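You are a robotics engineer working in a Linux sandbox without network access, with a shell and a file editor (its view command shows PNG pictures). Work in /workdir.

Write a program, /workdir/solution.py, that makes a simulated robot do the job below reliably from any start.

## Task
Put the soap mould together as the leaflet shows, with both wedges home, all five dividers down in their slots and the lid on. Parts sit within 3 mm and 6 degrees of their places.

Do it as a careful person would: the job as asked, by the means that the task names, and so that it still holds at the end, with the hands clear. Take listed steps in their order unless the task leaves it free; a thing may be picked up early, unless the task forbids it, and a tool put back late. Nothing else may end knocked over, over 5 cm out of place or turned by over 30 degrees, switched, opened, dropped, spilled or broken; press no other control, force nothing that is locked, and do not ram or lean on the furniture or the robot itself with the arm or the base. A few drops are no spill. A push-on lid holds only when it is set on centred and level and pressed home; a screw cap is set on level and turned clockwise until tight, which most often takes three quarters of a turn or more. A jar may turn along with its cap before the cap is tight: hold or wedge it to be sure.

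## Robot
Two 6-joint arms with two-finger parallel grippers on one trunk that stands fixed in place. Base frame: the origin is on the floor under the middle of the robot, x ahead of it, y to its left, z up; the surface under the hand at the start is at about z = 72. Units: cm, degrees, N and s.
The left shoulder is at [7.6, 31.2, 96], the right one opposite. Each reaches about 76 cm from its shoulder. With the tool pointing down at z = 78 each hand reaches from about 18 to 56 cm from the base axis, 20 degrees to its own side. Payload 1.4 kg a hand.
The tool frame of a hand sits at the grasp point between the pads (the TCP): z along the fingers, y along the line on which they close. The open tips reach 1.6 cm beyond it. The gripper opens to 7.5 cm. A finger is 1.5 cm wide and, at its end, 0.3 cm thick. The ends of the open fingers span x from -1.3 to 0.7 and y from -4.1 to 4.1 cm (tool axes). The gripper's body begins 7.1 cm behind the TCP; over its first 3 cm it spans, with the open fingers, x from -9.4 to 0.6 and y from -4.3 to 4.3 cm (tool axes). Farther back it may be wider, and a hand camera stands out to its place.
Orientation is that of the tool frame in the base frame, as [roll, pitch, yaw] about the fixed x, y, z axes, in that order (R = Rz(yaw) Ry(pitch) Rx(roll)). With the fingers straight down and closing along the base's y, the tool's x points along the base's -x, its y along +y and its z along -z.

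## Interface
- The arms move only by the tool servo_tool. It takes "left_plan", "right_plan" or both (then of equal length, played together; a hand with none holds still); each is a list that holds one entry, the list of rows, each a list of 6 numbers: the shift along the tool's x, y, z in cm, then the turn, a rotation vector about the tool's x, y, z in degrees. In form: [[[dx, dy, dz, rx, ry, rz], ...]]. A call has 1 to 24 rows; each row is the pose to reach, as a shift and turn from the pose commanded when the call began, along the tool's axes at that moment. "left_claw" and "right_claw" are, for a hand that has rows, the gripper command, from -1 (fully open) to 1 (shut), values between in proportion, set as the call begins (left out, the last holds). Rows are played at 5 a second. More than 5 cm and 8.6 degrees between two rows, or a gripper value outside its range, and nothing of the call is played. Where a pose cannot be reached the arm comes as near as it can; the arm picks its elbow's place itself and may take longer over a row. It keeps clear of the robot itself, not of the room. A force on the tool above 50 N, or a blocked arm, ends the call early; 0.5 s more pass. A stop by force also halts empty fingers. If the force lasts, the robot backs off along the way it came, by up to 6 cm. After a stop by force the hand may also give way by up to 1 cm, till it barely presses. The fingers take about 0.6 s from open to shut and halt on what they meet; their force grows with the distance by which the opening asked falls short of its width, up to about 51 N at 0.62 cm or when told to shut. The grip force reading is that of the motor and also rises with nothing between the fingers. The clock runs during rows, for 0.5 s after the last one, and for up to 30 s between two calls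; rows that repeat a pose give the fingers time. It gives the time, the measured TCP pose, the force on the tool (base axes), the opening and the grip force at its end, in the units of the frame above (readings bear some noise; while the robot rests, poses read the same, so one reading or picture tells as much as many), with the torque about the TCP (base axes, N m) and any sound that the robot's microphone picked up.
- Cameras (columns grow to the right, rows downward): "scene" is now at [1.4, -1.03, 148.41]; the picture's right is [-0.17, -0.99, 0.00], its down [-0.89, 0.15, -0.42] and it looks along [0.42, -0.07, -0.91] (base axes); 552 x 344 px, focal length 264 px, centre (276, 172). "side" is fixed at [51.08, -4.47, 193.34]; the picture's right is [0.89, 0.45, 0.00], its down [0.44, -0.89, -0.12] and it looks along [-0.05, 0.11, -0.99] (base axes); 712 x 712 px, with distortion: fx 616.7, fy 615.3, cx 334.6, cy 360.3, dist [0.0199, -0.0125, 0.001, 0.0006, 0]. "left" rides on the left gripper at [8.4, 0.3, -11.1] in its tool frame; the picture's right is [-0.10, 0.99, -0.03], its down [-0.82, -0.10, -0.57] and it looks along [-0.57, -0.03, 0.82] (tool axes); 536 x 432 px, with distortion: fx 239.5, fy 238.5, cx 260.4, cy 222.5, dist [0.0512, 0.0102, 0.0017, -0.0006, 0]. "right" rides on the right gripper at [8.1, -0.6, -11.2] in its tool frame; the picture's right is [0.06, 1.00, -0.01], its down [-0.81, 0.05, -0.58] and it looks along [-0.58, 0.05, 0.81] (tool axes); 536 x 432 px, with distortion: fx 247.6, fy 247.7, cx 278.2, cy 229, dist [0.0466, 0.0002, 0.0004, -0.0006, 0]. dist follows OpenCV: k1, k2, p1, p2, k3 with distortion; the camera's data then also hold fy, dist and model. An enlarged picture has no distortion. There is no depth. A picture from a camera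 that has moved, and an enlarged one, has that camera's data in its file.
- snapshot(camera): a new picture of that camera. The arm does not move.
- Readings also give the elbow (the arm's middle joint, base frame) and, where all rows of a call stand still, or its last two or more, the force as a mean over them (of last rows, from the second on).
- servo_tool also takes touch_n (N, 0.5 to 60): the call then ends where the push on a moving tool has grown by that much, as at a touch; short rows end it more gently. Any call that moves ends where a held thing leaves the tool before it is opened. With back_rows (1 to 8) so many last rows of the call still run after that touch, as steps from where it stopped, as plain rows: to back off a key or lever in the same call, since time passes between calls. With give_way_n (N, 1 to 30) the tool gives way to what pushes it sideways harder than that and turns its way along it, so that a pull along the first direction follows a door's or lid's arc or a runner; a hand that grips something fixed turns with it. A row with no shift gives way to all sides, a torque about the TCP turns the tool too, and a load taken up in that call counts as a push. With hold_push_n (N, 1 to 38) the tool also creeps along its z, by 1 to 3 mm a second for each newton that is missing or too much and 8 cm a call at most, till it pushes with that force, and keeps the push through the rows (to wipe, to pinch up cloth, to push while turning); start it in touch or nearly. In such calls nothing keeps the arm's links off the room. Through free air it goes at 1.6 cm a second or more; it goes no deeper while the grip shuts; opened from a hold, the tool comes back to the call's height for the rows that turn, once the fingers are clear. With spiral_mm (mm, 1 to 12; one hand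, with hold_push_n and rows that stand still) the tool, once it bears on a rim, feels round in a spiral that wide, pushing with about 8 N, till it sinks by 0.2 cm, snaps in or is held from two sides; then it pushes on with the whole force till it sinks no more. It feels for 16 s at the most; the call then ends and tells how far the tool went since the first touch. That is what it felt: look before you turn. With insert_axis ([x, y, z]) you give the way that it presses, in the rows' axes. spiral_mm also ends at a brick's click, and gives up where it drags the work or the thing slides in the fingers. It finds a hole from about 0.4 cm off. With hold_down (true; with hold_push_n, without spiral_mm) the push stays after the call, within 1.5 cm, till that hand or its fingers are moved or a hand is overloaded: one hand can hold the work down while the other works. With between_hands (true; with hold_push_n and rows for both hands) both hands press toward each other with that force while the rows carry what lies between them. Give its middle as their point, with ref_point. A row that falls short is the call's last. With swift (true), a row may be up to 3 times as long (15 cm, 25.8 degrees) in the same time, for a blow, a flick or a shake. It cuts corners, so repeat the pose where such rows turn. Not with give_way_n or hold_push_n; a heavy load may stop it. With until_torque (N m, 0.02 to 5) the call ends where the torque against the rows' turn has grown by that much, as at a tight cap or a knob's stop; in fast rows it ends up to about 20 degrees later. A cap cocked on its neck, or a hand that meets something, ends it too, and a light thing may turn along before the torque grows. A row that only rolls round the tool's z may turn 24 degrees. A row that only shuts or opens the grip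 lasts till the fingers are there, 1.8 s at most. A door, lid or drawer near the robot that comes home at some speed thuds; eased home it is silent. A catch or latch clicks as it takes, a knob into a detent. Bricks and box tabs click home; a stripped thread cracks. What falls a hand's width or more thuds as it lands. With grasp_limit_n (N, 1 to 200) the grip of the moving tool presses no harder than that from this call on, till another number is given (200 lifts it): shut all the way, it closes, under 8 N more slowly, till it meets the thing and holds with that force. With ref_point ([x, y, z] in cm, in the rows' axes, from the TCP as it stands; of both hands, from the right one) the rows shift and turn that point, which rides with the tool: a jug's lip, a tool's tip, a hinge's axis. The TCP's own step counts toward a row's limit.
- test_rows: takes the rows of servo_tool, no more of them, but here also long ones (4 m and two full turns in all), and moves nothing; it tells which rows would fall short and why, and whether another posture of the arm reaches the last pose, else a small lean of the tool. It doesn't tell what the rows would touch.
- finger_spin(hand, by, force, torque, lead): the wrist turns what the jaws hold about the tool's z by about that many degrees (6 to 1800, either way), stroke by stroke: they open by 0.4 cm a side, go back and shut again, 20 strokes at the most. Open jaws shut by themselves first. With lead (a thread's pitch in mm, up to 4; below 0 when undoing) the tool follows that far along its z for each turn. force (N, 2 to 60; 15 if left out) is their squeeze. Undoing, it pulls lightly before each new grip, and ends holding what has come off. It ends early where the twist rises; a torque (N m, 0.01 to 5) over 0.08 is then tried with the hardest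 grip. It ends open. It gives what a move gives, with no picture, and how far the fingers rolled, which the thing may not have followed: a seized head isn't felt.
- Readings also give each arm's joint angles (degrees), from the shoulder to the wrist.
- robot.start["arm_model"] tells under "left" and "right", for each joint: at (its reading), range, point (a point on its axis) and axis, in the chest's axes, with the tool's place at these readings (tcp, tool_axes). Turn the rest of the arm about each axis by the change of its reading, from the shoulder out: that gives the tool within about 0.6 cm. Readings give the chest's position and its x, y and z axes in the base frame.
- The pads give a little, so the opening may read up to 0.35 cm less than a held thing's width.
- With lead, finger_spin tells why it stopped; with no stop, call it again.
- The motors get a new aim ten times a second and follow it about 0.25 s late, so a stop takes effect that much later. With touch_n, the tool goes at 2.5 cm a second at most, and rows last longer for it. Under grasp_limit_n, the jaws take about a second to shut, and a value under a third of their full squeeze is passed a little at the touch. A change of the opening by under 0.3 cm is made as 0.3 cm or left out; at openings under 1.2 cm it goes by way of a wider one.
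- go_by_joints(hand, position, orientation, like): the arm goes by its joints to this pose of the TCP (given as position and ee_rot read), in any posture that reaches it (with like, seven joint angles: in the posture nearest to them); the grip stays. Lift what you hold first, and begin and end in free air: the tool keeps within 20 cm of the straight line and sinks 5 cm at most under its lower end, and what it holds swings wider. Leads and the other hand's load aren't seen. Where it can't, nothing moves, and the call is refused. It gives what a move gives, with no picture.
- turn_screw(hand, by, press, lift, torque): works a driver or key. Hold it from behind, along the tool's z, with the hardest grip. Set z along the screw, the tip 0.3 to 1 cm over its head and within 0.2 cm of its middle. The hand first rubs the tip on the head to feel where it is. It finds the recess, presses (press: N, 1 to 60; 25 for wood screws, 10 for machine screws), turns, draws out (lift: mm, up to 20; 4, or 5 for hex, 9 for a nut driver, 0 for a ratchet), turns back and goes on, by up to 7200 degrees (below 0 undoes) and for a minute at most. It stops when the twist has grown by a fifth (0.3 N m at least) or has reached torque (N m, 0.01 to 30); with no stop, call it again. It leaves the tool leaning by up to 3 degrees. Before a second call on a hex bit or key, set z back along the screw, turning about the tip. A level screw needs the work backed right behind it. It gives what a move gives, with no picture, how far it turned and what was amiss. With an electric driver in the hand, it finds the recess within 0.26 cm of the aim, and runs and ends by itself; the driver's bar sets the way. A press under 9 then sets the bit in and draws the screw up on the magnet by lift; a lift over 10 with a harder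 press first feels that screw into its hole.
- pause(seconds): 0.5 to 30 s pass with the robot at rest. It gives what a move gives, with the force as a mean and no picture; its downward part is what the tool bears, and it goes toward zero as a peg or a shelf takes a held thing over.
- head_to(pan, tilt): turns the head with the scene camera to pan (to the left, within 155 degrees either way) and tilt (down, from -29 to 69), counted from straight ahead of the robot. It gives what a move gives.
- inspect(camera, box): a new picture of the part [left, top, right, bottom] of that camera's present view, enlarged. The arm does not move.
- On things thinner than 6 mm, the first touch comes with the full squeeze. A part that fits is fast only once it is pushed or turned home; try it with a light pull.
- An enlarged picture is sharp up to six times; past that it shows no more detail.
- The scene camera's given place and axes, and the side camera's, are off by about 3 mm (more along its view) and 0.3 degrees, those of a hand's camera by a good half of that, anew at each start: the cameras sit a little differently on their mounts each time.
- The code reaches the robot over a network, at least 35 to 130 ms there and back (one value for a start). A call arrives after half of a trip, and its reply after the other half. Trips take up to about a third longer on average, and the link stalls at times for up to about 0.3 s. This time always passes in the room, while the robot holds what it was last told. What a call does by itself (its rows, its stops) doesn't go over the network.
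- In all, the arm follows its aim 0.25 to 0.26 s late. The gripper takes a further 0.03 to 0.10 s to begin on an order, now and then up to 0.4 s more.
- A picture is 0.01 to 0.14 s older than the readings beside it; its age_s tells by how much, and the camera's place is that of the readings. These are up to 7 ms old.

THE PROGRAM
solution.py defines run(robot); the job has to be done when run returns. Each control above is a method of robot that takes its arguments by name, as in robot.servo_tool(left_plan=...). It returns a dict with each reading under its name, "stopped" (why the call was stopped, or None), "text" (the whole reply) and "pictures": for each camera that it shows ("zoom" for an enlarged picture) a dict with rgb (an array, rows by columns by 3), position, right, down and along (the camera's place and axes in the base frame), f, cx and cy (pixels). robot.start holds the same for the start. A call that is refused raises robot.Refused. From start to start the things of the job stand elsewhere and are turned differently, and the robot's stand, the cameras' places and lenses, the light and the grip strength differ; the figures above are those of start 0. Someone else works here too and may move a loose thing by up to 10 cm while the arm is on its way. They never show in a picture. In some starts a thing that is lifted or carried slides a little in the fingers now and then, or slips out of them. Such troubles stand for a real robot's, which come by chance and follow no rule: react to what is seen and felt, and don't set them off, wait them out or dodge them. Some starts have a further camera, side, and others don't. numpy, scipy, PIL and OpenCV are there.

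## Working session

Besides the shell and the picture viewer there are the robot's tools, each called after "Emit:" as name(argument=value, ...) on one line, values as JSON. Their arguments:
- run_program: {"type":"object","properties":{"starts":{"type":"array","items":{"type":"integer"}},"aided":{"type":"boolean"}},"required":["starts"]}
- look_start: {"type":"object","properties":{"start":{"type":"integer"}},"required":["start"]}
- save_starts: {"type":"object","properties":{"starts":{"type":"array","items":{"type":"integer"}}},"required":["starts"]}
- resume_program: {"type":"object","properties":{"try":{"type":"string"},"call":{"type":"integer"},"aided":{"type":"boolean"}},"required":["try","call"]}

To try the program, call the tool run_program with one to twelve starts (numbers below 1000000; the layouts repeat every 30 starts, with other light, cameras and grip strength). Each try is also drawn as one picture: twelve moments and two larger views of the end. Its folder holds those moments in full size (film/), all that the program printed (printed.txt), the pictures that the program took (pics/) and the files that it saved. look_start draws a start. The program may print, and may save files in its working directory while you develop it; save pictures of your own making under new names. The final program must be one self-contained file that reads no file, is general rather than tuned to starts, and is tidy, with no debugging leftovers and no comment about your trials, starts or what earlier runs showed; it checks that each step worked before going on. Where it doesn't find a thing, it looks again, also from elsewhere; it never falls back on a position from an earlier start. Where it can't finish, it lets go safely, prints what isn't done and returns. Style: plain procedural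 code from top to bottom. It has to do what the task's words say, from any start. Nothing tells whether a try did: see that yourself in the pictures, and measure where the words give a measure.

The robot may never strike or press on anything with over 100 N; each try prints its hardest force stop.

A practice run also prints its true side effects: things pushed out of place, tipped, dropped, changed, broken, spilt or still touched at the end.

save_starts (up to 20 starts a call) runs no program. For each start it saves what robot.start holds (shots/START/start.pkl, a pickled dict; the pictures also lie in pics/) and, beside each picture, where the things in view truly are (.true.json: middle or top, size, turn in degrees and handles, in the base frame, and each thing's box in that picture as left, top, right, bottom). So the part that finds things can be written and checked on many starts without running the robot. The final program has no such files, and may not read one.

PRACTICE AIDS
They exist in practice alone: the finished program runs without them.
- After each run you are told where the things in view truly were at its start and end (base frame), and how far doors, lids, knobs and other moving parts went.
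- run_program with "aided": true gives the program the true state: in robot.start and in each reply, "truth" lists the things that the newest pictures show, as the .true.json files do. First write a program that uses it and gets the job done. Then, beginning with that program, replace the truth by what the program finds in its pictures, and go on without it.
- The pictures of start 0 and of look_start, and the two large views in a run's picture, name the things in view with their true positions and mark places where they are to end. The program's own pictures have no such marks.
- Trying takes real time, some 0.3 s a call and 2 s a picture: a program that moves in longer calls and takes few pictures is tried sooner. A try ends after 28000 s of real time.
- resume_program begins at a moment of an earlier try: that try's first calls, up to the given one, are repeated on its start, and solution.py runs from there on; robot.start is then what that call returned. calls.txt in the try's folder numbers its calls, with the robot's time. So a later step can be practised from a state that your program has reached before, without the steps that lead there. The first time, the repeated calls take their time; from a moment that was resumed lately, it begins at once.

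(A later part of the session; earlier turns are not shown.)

```bash
. /workdir/env.sh; cd /workdir; cat env.sh build.sh; wc -l src/* tools/*; ls runs
```

```text
cd /workdir; export PYTHONPATH=$PYTHONPATH:/workdir/tools:/workdir/tmp OMP_NUM_THREADS=1 OPENBLAS_NUM_THREADS=1
#!/bin/bash
# build.sh [test files...]
cd /workdir; cat src/p[0-9]*.py "$@" src/dev.py > solution.py; cp solution.py tmp/sol.py; python -m py_compile solution.py
    61 src/dev.py
    66 src/p1_geometry.py
   158 src/p2_shapes.py
    44 src/p3_kinematics.py
    70 src/p4_calibration.py
   217 src/p5_vision.py
   207 src/p6_parts.py
   156 src/p7_motion.py
   156 src/p8_survey.py
   162 src/p9a_planning.py
   197 src/p9b_handling.py
    42 src/p9c_job.py
    24 src/t_rep.py
    19 src/t_self.py
     7 src/t_survey.py
    30 tools/armfit.py
   128 tools/ba.py
    43 tools/ba_init.py
    45 tools/ba_run.py
     6 tools/ba_show.py
    13 tools/backlash.py
    26 tools/colfit.py
    16 tools/colstat.py
     6 tools/common.py
    16 tools/d_hunt.py
    44 tools/dv.py
    14 tools/ed.py
     8 tools/fine.py
    11 tools/layouts.py
     3 tools/lg.sh
    12 tools/mont.py
     8 tools/r_hunt.py
    18 tools/rect.py
    15 tools/rel.py
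    14 tools/sm.py
    14 tools/summ.py
    13 tools/t_hunt.py
    15 tools/t_plan.py
    38 tools/topview.py
    11 tools/trk.py
     8 tools/v_hunt.py
  2161 total
003_start0
004_start0
004_start1
004_start10
005_start1
005_start10
006_start2
006_start3
007_start4
007_start6
008_start4
008_start6
009_start0
009_start1
009_start11
009_start13
009_start15
009_start17
009_start2
009_start27
009_start3
009_start5
009_start6
009_start7
010_start1
010_start10
010_start12
010_start14
010_start15
010_start16
010_start18
010_start19
010_start20
010_start4
010_start8
010_start9
011_start16
011_start9
012_start1
012_start10
012_start16
013_start16
013_start19
013_start9
014_start16
```

```bash
. /workdir/env.sh; cd /workdir; cat src/p1_geometry.py src/p2_shapes.py src/p3_kinematics.py
```

```text
"""Put the soap mould together: sides, end boards, wedges, dividers, lid.

Lengths are in cm, angles in degrees, poses are 4 x 4 matrices. Unless said otherwise they
are in the mould frame: its origin is on the work board under the middle of the mould's
base, x runs along the mould to the robot's right, y away from the robot and z up.

The arms are soft and their readings are off, so every picture is first located on the
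edges of the work board. That calibrates the arms, and it lets each part be measured
against its place before it is lowered and checked after it is let go.
"""
import itertools
from types import SimpleNamespace as Record

import cv2
import numpy as np
from numpy.linalg import inv, norm
from scipy import ndimage
from scipy.spatial import ConvexHull
from scipy.spatial.transform import Rotation

X, Y, Z = np.eye(3)
job = Record()


# ---------------------------------------------------------------- poses

def pose(shift=(0, 0, 0), turn=(0, 0, 0)):
    """A pose, or a stack of poses, from shifts and rotation vectors."""
    shift, turn = np.array(np.broadcast_arrays(shift, turn), float)
    result = np.zeros(shift.shape[:-1] + (4, 4))
    axes = Rotation.from_rotvec(turn.reshape(-1, 3), degrees=True).as_matrix()
    result[..., :3, :3] = axes.reshape(shift.shape + (3,))
    result[..., :3, 3] = shift
    result[..., 3, 3] = 1
    return result


def turned(axis, angle):
    return pose(turn=np.multiply.outer(angle, axis))


def twist(step, centre):
    """The motion that turns by step[3:6] about centre and shifts by step[:3]."""
    step = np.asarray(step, float)
    return pose(centre + step[..., :3], step[..., 3:6]) @ pose(-np.asarray(centre))


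def difference(a, b):
    """The shift and the turn that lead from pose b to pose a."""
    axes = a[..., :3, :3] @ np.swapaxes(b[..., :3, :3], -1, -2)
    turn = Rotation.from_matrix(axes.reshape(-1, 3, 3)).as_rotvec(degrees=True)
    return np.concatenate([a[..., :3, 3] - b[..., :3, 3], turn.reshape(axes.shape[:-1])], -1)


def moved(frame, points):
    return points @ np.swapaxes(frame[..., :3, :3], -1, -2) + frame[..., None, :3, 3]


def unit(vectors):
    return vectors / np.maximum(norm(vectors, axis=-1, keepdims=True), 1e-9)


def grid(*ranges):
    return np.array(list(itertools.product(*ranges)), float)


# ---------------------------------------------------------------- shapes, as unions of convex pieces

def span(half, middle=0.0):
    return middle - half, middle + half


def loft(*sections):
    """A convex piece through level rectangles, each given as (x range, y range, z)."""
    return np.vstack([grid(x, y, [z]) for x, y, z in sections])


def mirrored(pieces, axis):
    return pieces + [piece * (1 - 2 * axis) for piece in pieces]


def plate(x, y, half_height, x_tip, y_tip, chamfer):
    return loft((x_tip, y_tip, -half_height), (x, y, chamfer - half_height),
                (x, y, half_height - chamfer), (x_tip, y_tip, half_height))


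SLAB_TOP, FLOOR_TOP, POST_TOP, WALL_TOP, SKIRT = 1.44, 2.586, 4.46, 7.61, 0.55
END_RACKS = [(-32.88, -11.6, 0), (-27.55, -11.6, 0)]
DIVIDER_RACKS = [(17.386 + 4.063 * i, -13.05, 0) for i in range(5)]
WEDGE_HOLDERS = [(-20.79, -11.125, 0), (-15.48, -11.125, 0)]


def board_pieces():
    """The work board with the mould's base, the racks and the label."""
    low, high = (SLAB_TOP, FLOOR_TOP), (SLAB_TOP, POST_TOP)
    pieces = [grid(span(39.55), (-21.2, 9.605), (-1.15, 0)), grid(span(7.27), (-20.45, -18.28), (-0.2, 0.03)),
              grid(span(11.6), span(8.19), (0, SLAB_TOP)), grid(span(10.72), (-3.814, 3.842), low),
              grid(span(10.72), (5.276, 7.527), low), grid(span(4.374), (-6.358, -5.255), low)]
    pieces += mirrored([grid((10.72, 11.6), (-6.358, 6.372), low), grid((8.208, 10.72), (-6.358, -5.255), low),
                        grid((4.575, 8.012), (5.276, 7.527), (FLOOR_TOP, POST_TOP)),
                        grid((4.374, 8.208), (-8.0, -6.253), high), grid((4.374, 5.05), (-6.253, -5.255), high),
                        grid((7.526, 8.208), (-6.253, -5.255), high)], X)
    pieces += mirrored(mirrored([grid((11.75, 12.46), (6.6, 9.074), (0, 0.616)),
                                 grid((10.0, 11.75), (8.35, 9.074), (0, 0.616))], X), Y)
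    side_rack = mirrored([grid(span(1.143), (0.846, 1.589), (0, 1.455))], Y)
    end_rack = mirrored([grid((0.629, 1.249), span(2.88), (0, 2.0))], X)
    divider_rack = mirrored([grid((0.183, 0.804), span(2.874), (0, 2.066))], X)
    holder = mirrored([grid((1.263, 1.823), span(0.583), (0, 2.97))], X) + [
        grid(span(1.823), (-2.305, -0.583), (0, 2.97)), grid(span(1.823), (0.583, 1.154), (0, 2.97))]
    for rack, places in ((side_rack, grid(span(7.249, -26.595), (4.349, -1.452), [0])), (end_rack, END_RACKS),
                         (divider_rack, DIVIDER_RACKS), (holder, WEDGE_HOLDERS)):
        pieces += [piece + place for place in places for piece in rack]
    return pieces


def side_pieces():
    """The slots face +y."""
    lands = [plate(x, (0.204, 0.672), 3.083, (x[0], min(x[1], 10.55)), (0.204, 0.57), 0.7)
             for x in ((0.207, 2.587), (3.0, 5.381), (5.795, 8.221), (9.473, 10.63))]
    return [plate(span(10.63), (-0.672, 0.204), 3.083, span(10.55), (-0.59, 0.204), 0.7)] + mirrored(lands, X)


def wedge_pieces():
    """The tongue points down and the head overhangs toward -y."""
    x, tongue = span(1.14), (0.344, 1.28)
    return [grid(x, span(1.28), (0.833, 2.26)),
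            loft((x, tongue, 0.833), (x, tongue, -0.17), (span(1.02), (0.7, 1.156), -2.26))]


def lid_pieces():
    """A plate with a skirt that goes round the walls, and a knob."""
    angles = np.arange(16) * np.pi / 8
    knob = [np.array([(radius * np.cos(a), radius * np.sin(a), z) for a in angles for radius, z in rings])
            for rings in (((1.15, 1.365), (1.15, 3.15)), ((1.38, 3.15), (1.3, 3.9)))]
    skirt = mirrored([grid((10.85, 11.315), span(5.865), (0, SKIRT))], X) + mirrored([grid(span(10.85), (5.42, 5.865), (0, SKIRT))], Y)
    return [grid(span(11.315), span(5.865), (SKIRT, 1.365))] + skirt + knob


def finger_pieces():
    """In the tool frame, with the pad at y = 0."""
    sections = [((-0.6, 0.6), (0, 0.3), 1.6), ((-2.9, 0.6), (0, 0.85), -0.9), ((-5.2, 0.6), (0, 1.9), -3.3),
                ((-9.4, 0.6), (0, 2.5), -5.0), ((-9.4, 0.6), (0, 2.5), -6.8)]
    return [loft(a, b) for a, b in zip(sections, sections[1:])]


def palm_pieces():
    """Slides, motor, camera bracket and camera, in the tool frame."""
    return [grid((-9.4, 0.7), span(4.7), (-8.5, -6)), grid((-8.5, -1.3), span(3.2), (-20, -8.5)),
            grid((-1.3, 7), span(1.5), (-13, -11.6)), grid((7, 10.4), span(2.2), (-13.6, -10.2))]


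def inside(planes, points, margin=0.0):
    depth = np.tensordot(points, planes[..., :3], (-1, -1)) + planes[..., 3]
    return (depth.max(-1) < margin).any(-1)


def solid(pieces, step):
    """Bounding planes, points on the edges (rim) and points on the faces (skin) of a union."""
    rng = np.random.default_rng(0)
    planes, rim, skin = [], [], []
    for corners in pieces:
        hull = ConvexHull(corners)
        faces = np.unique(hull.equations.round(6) + 0.0, axis=0)
        planes.append(faces)
        on_face = np.abs(corners @ faces[:, :3].T + faces[:, 3]) < 1e-3
        for a, b in itertools.combinations(range(len(faces)), 2):
            ends = corners[on_face[:, a] & on_face[:, b]]
            if len(ends) == 2:
                run = ends[1] - ends[0]
                count = max(1, round(norm(run) / step))
                rim += [(ends[0] + run * (i + 0.5) / count, run, faces[a, :3], faces[b, :3]) for i in range(count)]
        for triangle, face in zip(corners[hull.simplices], hull.equations):
            area = norm(np.cross(*(triangle[1:] - triangle[0]))) / 2
            count = int(area / (2 * step) ** 2 + rng.random())
            skin += [(point, face[:3]) for point in rng.dirichlet([1, 1, 1], count) @ triangle]
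    planes = np.array([np.resize(faces, (max(map(len, planes)), 4)) for faces in planes])
    rim, skin = np.array(rim), np.array(skin)
    # An edge of a piece is an edge of the union if none or two of the three sectors beside it are filled.
    points, _, a, b = rim.transpose(1, 0, 2)
    cosine = (a * b).sum(1, keepdims=True)
    sectors = (a - unit(b - cosine * a), b - unit(a - cosine * b), a + b)
    rim = rng.permutation(rim[sum(inside(planes, points + 0.01 * s) for s in sectors) % 2 == 0])
    skin = rng.permutation(skin[~inside(planes, skin[:, 0] + 0.01 * skin[:, 1])])
    return Record(pieces=pieces, planes=planes, rim=rim[:, 0], runs=rim[:, 1], flanks=rim[:, 2:],
                  skin=skin[:, 0], facing=skin[:, 1])


def stretch(shape, scale):
    shape.pieces = [piece * scale for piece in shape.pieces]
    shape.planes = shape.planes / np.append(scale, 1)
    shape.rim, shape.skin = shape.rim * scale, shape.skin * scale


def make_shapes():
    job.shapes = {
        "board": solid(board_pieces(), 0.5),
        "side": solid(side_pieces(), 0.35),
        "end board": solid([plate(span(4.29), span(0.576), 2.52, span(4.1), span(0.49), 0.33)], 0.3),
        "divider": solid([plate(span(4.3), span(0.14), 2.52, span(4.13), span(0.09), 0.4)], 0.3),
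        "wedge": solid(wedge_pieces(), 0.2),
        "lid": solid(lid_pieces(), 0.6),
    }
    job.scale = np.ones(3)
    job.fingers = [solid([piece * [1, side, 1] for piece in finger_pieces()], 0.5) for side in (-1, 1)]
    job.palm = solid(palm_pieces(), 1.5)
    job.links = [solid([grid(span(4), span(4), (-3, length + 3))], 4) for length in (UPPER_ARM, FOREARM, WRIST)]


def hand_bodies(tool, opening):
    """A body is a shape with its pose."""
    fingers = [(shape, tool @ pose(side * opening / 2 * Y)) for shape, side in zip(job.fingers, (-1, 1))]
    return fingers + [(job.palm, tool)]


def body(part):
    return job.shapes[part.kind], part.pose


def scenery(*left_out):
    """The board and all known parts but the given ones."""
    parts = [part for part in job.parts if not any(part is other for other in left_out)]
    return [(job.shapes["board"], np.eye(4))] + [body(part) for part in parts]


# ---------------------------------------------------------------- arm kinematics

UPPER_ARM, FOREARM, WRIST = 26.4, 25.23, 7.4
TOOL_FROM_WRIST = np.array([4.4, 0, 16.63])
# Azimuth, shoulder, bend of the elbow, and the wrist's pitch, yaw and roll.
JOINT_LOW = np.array([-70, -60, 12, -88, -88, -118])
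JOINT_HIGH = np.array([70, 116, 150, 88, 88, 118])


def link_frames(arm, joints):
    """Upper arm, forearm, wrist and tool in the robot's frame."""
    q = np.moveaxis(joints, -1, 0)
    upper = pose(arm.shoulder) @ turned(Z, q[0]) @ pose(2 * X) @ turned(Y, q[1])
    fore = upper @ pose(UPPER_ARM * Z) @ turned(Y, q[2])
    wrist = fore @ pose(FOREARM * Z) @ turned(Y, q[3] + 13.76)
    tool = wrist @ pose(WRIST * Z) @ turned(X, -q[4]) @ turned(Z, q[5]) @ pose(TOOL_FROM_WRIST)
    return upper, fore, wrist, tool


def forward(arm, joints):
    return link_frames(arm, joints)[-1]


def inverse(arm, tool):
    """Joint angles for tool poses in the robot's frame; out of reach the elbow's bend is 0."""
    z = tool[..., :3, 2]
    wrist = tool[..., :3, 3] - tool[..., :3, :3] @ TOOL_FROM_WRIST - arm.shoulder
    ahead = unit(wrist * [1, 1, 0])
    across = np.cross(Z, ahead)
    yaw = (z * across).sum(-1)
    link = unit(z - yaw[..., None] * across)
    end = wrist - WRIST * link
    out, up = (end * ahead).sum(-1) - 2, end[..., 2]
    cosine = (out ** 2 + up ** 2 - UPPER_ARM ** 2 - FOREARM ** 2) / (2 * UPPER_ARM * FOREARM)
    bend = np.arccos(np.clip(cosine, -1, 1))
    shoulder = np.arctan2(out, up) - np.arctan2(FOREARM * np.sin(bend), UPPER_ARM + FOREARM * np.cos(bend))
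    pitch = np.arctan2(-link[..., 2], (link * ahead).sum(-1)) + np.radians(90 - 13.76) - shoulder - bend
    unrolled = np.cross(across, link)
    x = tool[..., :3, 0]
    roll = np.arctan2((np.cross(unrolled, x) * z).sum(-1), (unrolled * x).sum(-1))
    azimuth = np.arctan2(wrist[..., 1], wrist[..., 0])
    return np.degrees(np.stack([azimuth, shoulder, bend, pitch, np.arcsin(np.clip(yaw, -1, 1)), roll], -1))
```

```bash
. /workdir/env.sh; cd /workdir; cat src/p7_motion.py src/p8_survey.py
```

```text
# ---------------------------------------------------------------- room to move in

CELL = 0.2
MAP_CORNER, MAP_SIZE = np.array([-52.0, -34.0]), np.array([520, 300])
TALL_THINGS = 30


def cells(points):
    index = np.clip(((points[..., :2] - MAP_CORNER) / CELL + 0.5).astype(int), 0, MAP_SIZE - 1)
    return index[..., 0], index[..., 1]


def height_map(bodies):
    """Top heights over the table. The leaflet and other tall things stand beside and behind the board."""
    x, y = MAP_CORNER[:, None, None] + CELL * np.indices(MAP_SIZE)
    beyond = ((np.abs(x) > 45 * job.scale[0]) & (y > -32)) | (y > 22) | ((y > 13) & (x < -15))
    heights = np.where(beyond, TALL_THINGS, -1.1)
    for shape, frame in bodies:
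        for corners, planes in zip(shape.pieces, shape.planes @ inv(frame)):
            i, j = cells(moved(frame, corners))
            window = np.s_[i.min():i.max() + 1, j.min():j.max() + 1]
            rise = np.where(np.abs(planes[:, 2]) < 1e-4, 1e-4, planes[:, 2])
            slack = CELL / 2 * norm(planes[:, :2], axis=1) - planes[:, 3]
            z = (slack - x[window][..., None] * planes[:, 0] - y[window][..., None] * planes[:, 1]) / rise
            top, bottom = z[..., rise > 0].min(-1), z[..., rise < 0].max(-1)
            heights[window] = np.maximum(heights[window], np.where(top >= bottom, top, -9))
    return heights


def hand_points(opening):
    return np.vstack([moved(frame, np.vstack([shape.rim, shape.skin, *shape.pieces]))
                      for shape, frame in hand_bodies(np.eye(4), opening)])


def strain(joints):
    """A cost that grows toward the joints' limits and is endless at them."""
    margin = np.minimum(joints - JOINT_LOW, JOINT_HIGH - joints)
    return np.where(margin.min(-1) > 3, 4 * np.exp(-np.abs(margin) / [4, 4, 6, 4, 8, 4]).sum(-1), np.inf)


def effort(arm, tools):
    """The strain, and a cost for reaching over to where the other hand waits."""
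    across = -arm.side * (mould_frame(job.model) @ tools)[..., 1, 3]
    return strain(joints_for(arm, tools)) + np.where(across < 15, np.maximum(across, 0) / 4, np.inf)


# ---------------------------------------------------------------- moving

OPEN = 7.5


def read_pose(reply, name):
    turn = Rotation.from_euler("xyz", reply[name + "_ee_rot"], degrees=True).as_rotvec(degrees=True)
    return pose(reply[name + "_position"], turn)


def take_readings(reply):
    for arm in job.arms.values():
        arm.joints = inverse(arm, read_pose(reply, arm.name))
        arm.opening = reply[arm.name + "_opening"]
        arm.force = np.array(reply[arm.name + "_wrist_force"])


def play(arm, path, opening=None, **options):
    """Send the arm through a path of joint readings; tells whether it ran to the end.

    arm.sag is how far the command has to lead the readings.
    """
    path = np.vstack([arm.command, np.clip(np.array(path) + arm.sag, JOINT_LOW - 4 * np.eye(6)[2], JOINT_HIGH)])
    tools = forward(arm, path)
    steps = difference(tools[1:], tools[:-1])
    splits = 1 + np.maximum(norm(steps[:, :3], axis=1) / 4.2, norm(steps[:, 3:], axis=1) / 7.8).astype(int)
    path = np.vstack([np.linspace(a, b, n + 1)[1:] for a, b, n in zip(path, path[1:], splits)])
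    if opening is not None:
        options[arm.name + "_claw"] = float(np.clip(1 - 2 * opening / OPEN, -1, 1))
    for chunk in np.array_split(path, 1 + (len(path) - 1) // 22):
        rows = difference(inv(forward(arm, arm.command)) @ forward(arm, chunk), np.eye(4))
        reply = job.robot.servo_tool(**{arm.name + "_plan": [rows.tolist()]}, **options)
        take_readings(reply)
        if reply["stopped"] or "out of reach" in reply["text"]:
            arm.command, arm.aim, arm.in_step = arm.joints + arm.sag, tool_now(arm), False
            return False
        arm.command = chunk[-1]
    return True


def get_in_step(arm):
    """After a stop the commanded pose is known only roughly; in free air it can be set anew."""
    tool = forward(arm, arm.command)
    angles = Rotation.from_matrix(tool[:3, :3]).as_euler("xyz", degrees=True)
    try:
        take_readings(job.robot.go_by_joints(hand=arm.name, position=tool[:3, 3].tolist(), orientation=angles.tolist()))
    except job.robot.Refused:
        return
    arm.in_step = True


def paced(arm, corners, speed):
    """Rows along a polyline of joint readings, easing in and out; speed is in cm a row."""
    fine = np.vstack([np.linspace(a, b, 20) for a, b in zip(corners, corners[1:])])
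    tools = forward(arm, fine)
    steps = difference(tools[1:], tools[:-1])
    rows = np.cumsum([0, *np.maximum(norm(steps[:, :3], axis=1) / speed, norm(steps[:, 3:], axis=1) / 7.5)])
    count = int(rows[-1]) + 3
    pace = np.minimum(np.minimum(np.arange(1, count + 1), np.arange(count, 0, -1)), 3)
    marks = np.append(np.cumsum(pace) / pace.sum(), 1) * rows[-1]
    return np.column_stack([np.interp(marks, rows, joint) for joint in fine.T])


def travel(arm, goal, opening=None):
    """Bring the tool to goal through the air, on a short path that stays above everything."""
    if not arm.in_step:
        get_in_step(arm)
    ends = np.array([arm.command - arm.sag, joints_for(arm, goal)])
    points = np.vstack([hand_points(arm.opening)[::4], hand_points(opening or arm.opening)[1::4]])
    if arm.held is not None:
        points = np.vstack([points, moved(arm.hold, job.shapes[arm.held.kind].rim[:150])])
    heights = ndimage.maximum_filter(height_map(scenery(arm.held)), 17)
    mean = np.array([[0.8, 0.2], [0.2, 0.8]]) @ ends
    scatter = np.tile(np.abs(ends[1] - ends[0]) * 0.15 + [3, 8, 8, 5, 3, 0], (2, 1))
    share = np.linspace(0, 1, 8, endpoint=False)[:, None]
    for _ in range(4):
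        vias = mean + scatter * job.rng.normal(size=(70, 2, 6))
        vias[0] = mean
        corners = np.concatenate([np.tile(ends[0], (70, 1, 1)), np.clip(vias, JOINT_LOW + 4, JOINT_HIGH - 4),
                                  np.tile(ends[1], (70, 1, 1))], 1)
        paths = (corners[:, :-1, None] * (1 - share) + corners[:, 1:, None] * share).reshape(70, -1, 6)
        tools = tool_at(arm, np.concatenate([paths, corners[:, -1:]], 1))
        swept = moved(tools, points)
        gap = (swept[..., 2] - heights[cells(swept)]).min(-1)
        steps = norm(np.diff(swept[:, :, ::20], axis=1), axis=-1).max(-1)
        close = np.maximum(3.0 - np.minimum(gap[:, 1:], gap[:, :-1]), 0)
        order = np.argsort((steps * (1 + 2 * close ** 2)).sum(1))
        mean, scatter = vias[order[0]], 0.6 * scatter
    arm.trim, arm.aim = np.eye(4), goal
    return play(arm, paced(arm, corners[order[0]], 4 if arm.held is None else 3), opening)


def line(start, end, speed):
    """Tool poses along a straight line, without the first."""
    step = difference(end, start)
    count = 1 + int(max(norm(step[:3]) / speed, norm(step[3:]) / (4 * speed)))
    return twist(np.arange(1, count + 1)[:, None] / count * step, start[:3, 3]) @ start


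def glide(arm, *goals, speed=1.0, opening=None, **options):
    """Move the tool along straight lines through the goals."""
    tools = np.concatenate([line(a, b, speed) for a, b in zip((arm.aim, *goals), (*goals, goals[-1]))])
    arm.aim = goals[-1]
    return play(arm, joints_for(arm, inv(arm.trim) @ tools), opening, **options)


def raised(frame, height):
    return pose(height * Z) @ frame


# ---------------------------------------------------------------- getting to know the workplace

def start_job(robot):
    job.robot, job.rng = robot, np.random.default_rng(0)
    job.model, job.fixes, job.parts, job.arms, job.board_colour = np.zeros(len(MODEL_SPREAD)), [], [], {}, {}
    job.head, job.head_trim = given_pose(robot.start["pictures"]["scene"]), np.eye(4)
    make_shapes()
    for name, side, first in (("left", 1, 11), ("right", -1, 29)):
        mount = inv(read_pose(robot.start, name)) @ given_pose(robot.start["pictures"][name])
        job.arms[name] = Record(name=name, side=side, shoulder=np.array([6.0, 30 * side, 96]), terms=slice(first, first + 18),
                                given_mount=mount, mount=mount, trim=np.eye(4), sag=np.zeros(6), held=None, in_step=True)
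    take_readings(robot.start)
    height = 11 + min(robot.start[name + "_position"][2] for name in job.arms)
    for arm in job.arms.values():
        arm.command = arm.joints
        above = forward(arm, arm.joints) @ turned(Y, -20)
        above[2, 3] = height
        aside = pose((28, 50 * arm.side, height)) @ turned(Z, 42 * arm.side) @ turned(Y, 150)
        play(arm, paced(arm, [arm.joints, inverse(arm, above), inverse(arm, aside)], 4), OPEN)


def aimed_tools(arm, eyes, target, pitch, roll):
    """Tool poses with the camera at the eyes and the target pitch degrees above the picture's middle."""
    along = unit(target - eyes)
    axis = np.cross(Z, along)
    cameras = pose(eyes, unit(axis) * np.degrees(np.arccos(along[..., 2:]))) @ turned(Z, roll) @ turned(X, -pitch)
    return cameras @ inv(arm.mount)


def park_joints(arm):
    """High up at the robot's side, where the hand doesn't hide the board and its camera sees the mould."""
    eyes = moved(inv(mould_frame(job.model)), job.rng.uniform((12, 34, 0), (40, 62, 0), (6000, 3)) * [1, arm.side, 1])
    eyes[:, 2] = job.rng.uniform(34, 48, len(eyes))
    tools = aimed_tools(arm, eyes, 3 * Z, 24, job.rng.uniform(0, 360, len(eyes)))
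    joints = joints_for(arm, tools)
    points = moved(tools, hand_points(OPEN)[::12])
    head = camera_now("scene")[:3, 3]
    shadow = head + (points - head) * head[2] / (head[2] - points[..., 2:])
    hides = np.minimum(42 - np.abs(shadow[..., 0]), shadow[..., 1] + 22).max(1)
    low = TALL_THINGS + 2 - points[..., 2].min(1)
    inward = 30 - (arm.side * moved(mould_frame(job.model), points)[..., 1]).min(1)
    cost = strain(joints) + np.abs(joints[:, 5]) / 100 + norm(eyes, axis=1) / 20 + np.maximum([hides / 3, 2 * low, inward], 0).sum(0)
    return joints[np.argmin(cost)]


def park(arm):
    if np.abs(arm.park - arm.joints).max() > 6:
        travel(arm, tool_at(arm, arm.park))


def viewpoint(arm, target, direction, distance, clearance):
    """A tool pose that shows target from about that direction."""
    count = 3000
    directions = unit(unit(np.array(direction, float)) + 0.3 * job.rng.normal(size=(count, 3)))
    eyes = target + directions * distance * job.rng.uniform(1, 1.25, (count, 1))
    tools = aimed_tools(arm, eyes, target, 21, job.rng.uniform(0, 360, count))
    joints = joints_for(arm, tools)
    points = moved(tools, hand_points(OPEN)[::5])
    gap = (points[..., 2] - ndimage.maximum_filter(height_map(scenery()), 31)[cells(points)]).min(1)
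    gap = np.minimum(gap - 3, points[..., 2].min(1) - clearance)
    cost = effort(arm, tools) + 5 * norm(directions - unit(np.array(direction, float)), axis=1) + 3 * np.maximum(-gap, 0)
    return tools[np.argmin(cost + np.abs(joints - arm.joints).max(1) / 100)]


def find_board():
    """Look for the dark base on the pale board with the head's camera."""
    base = grid(np.linspace(-10, 10, 7), np.linspace(-6.5, 6.5, 5), [2.5])
    pale = np.vstack([grid(np.linspace(-12, 12, 7), (-11, -15, -19), [0]), grid((-14, 14.5), np.linspace(-8, 8, 5), [0]),
                      grid(np.linspace(-10, 10, 5), [12], [0])])
    pattern = np.append(-np.ones(len(base)), np.ones(len(pale)))
    trials = grid(np.arange(30, 80, 1.5), np.arange(-42, 42, 1.5), np.arange(62, 88, 6), np.arange(-130, -49, 5))
    for pan, tilt in ((0, 58), (25, 58), (-25, 58), (0, 45)):
        take_readings(job.robot.head_to(pan=pan, tilt=tilt))
        job.model[:4] = 0
        view = photograph("scene")
        light = cv2.GaussianBlur(view.image[..., 1], (0, 0), 1.2)
        match = []
        for chunk in np.array_split(trials, 30):
            values = lookup(light, project(view, moved(mould_frame(chunk), np.vstack([base, pale]))))
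            match.extend(values @ (pattern - pattern.mean()) / (values.std(1) + 0.15))
        match = np.array(match)
        for _ in range(3):
            job.model[:4] = best = trials[match.argmax()]
            match[norm(trials[:, :2] - best[:2], axis=1) < 8] = -np.inf
            close = photograph("scene", -5 * Y, 26)
            if close is None:
                continue
            for _ in range(3):
                close.pose = camera_now("scene")
                fit = align([close], scenery(), [], 0 * Z, np.array([1.2, 2, 3]), np.array([0.3, 0.3, 2.5]), 0.03)
                found = mould_frame(job.model) @ fit.motion
                job.model[:4] = *found[:3, 3], np.degrees(np.arctan2(found[1, 0], found[0, 0]))
            close.pose = camera_now("scene")
            if locate(close, 0 * Z, 0.4, 0.3):
                learn_from(close, 0 * Z)
                return True
    return False


def survey():
    """Calibrate both arms and the shapes' scale on views from several sides; gives those views."""
    views = []
    for arm in job.arms.values():
        s = -arm.side
        wishes = (((0, -2, 2), (0.3 * s, -0.6, 1)), ((0, -2, 2), (0.8 * s, -0.3, 1)), ((4 * s, -9, 1), (-0.4 * s, -0.5, 1)),
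                  ((21 * s, -9, 2), (-0.5 * s, -0.2, 1)), ((23 * s, 0, 2), (0, -0.5, 1)), ((23 * s, -10, 2), (0.25 * s, -0.3, 1)))
        error = 3.0
        for target, direction in np.array(wishes, float):
            travel(arm, viewpoint(arm, target, direction, 28, 13))
            view = photograph(arm.name, target, 17)
            if view is None:
                continue
            views.append(view)
            if locate(view, target, 0.7 * error, error) and view.share > 0.52:
                learn_from(view, target)
                error = 1.0
                fit = align([view], scenery(), [], target, 0.5, 0.5, 0.04 if abs(target[0]) < 10 and len(views) < 3 else 1e-6)
                rescale(views, fit.taller)
        arm.park = park_joints(arm)
        park(arm)
    of_mould = [view for view in views if abs(view.target[0]) < 10 and view.share > 0.52]
    rescale(views, np.median([0] + [align([v], scenery(), [], v.target, 0.5, 0.5, 0.02).taller for v in of_mould]))
    views += [photograph("scene", np.array([x, -4.0, 2]), 16) for x in (0, -24, 24)]
    views += [photograph(name, -4 * Y, 20) for name in job.arms]
    return [view for view in views if view is not None]


def forget(part):
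    job.parts = [other for other in job.parts if other is not part]


def missing(kind):
    return COUNTS[kind] - sum(part.kind == kind for part in job.parts)


def find_parts(views):
    """Parts that are found help to locate the views, and better views to find the parts."""
    for _ in range(2):
        for view in views:
            view.pose = camera_at(view.camera, view.reading, job.model)
        located = [view for view in views if locate(view, view.target, 0.7, 0.7) and view.share > 0.5]
        job.fixes = []
        for view in located:
            learn_from(view, view.target)
        rescale(views, 0)
        job.head_trim = np.eye(4)
        for part in job.parts:
            fit = refit(part, located, 0.15, 1.5)
            part.pose, part.quality = fit.pose, fit.quality
            if fit.quality < 0.65:
                forget(part)
        for kind, (x, y, radius) in STORES.items():
            for _ in range(missing(kind)):
                hunt(kind, located, job.scale * (x, y, 2), radius)
```

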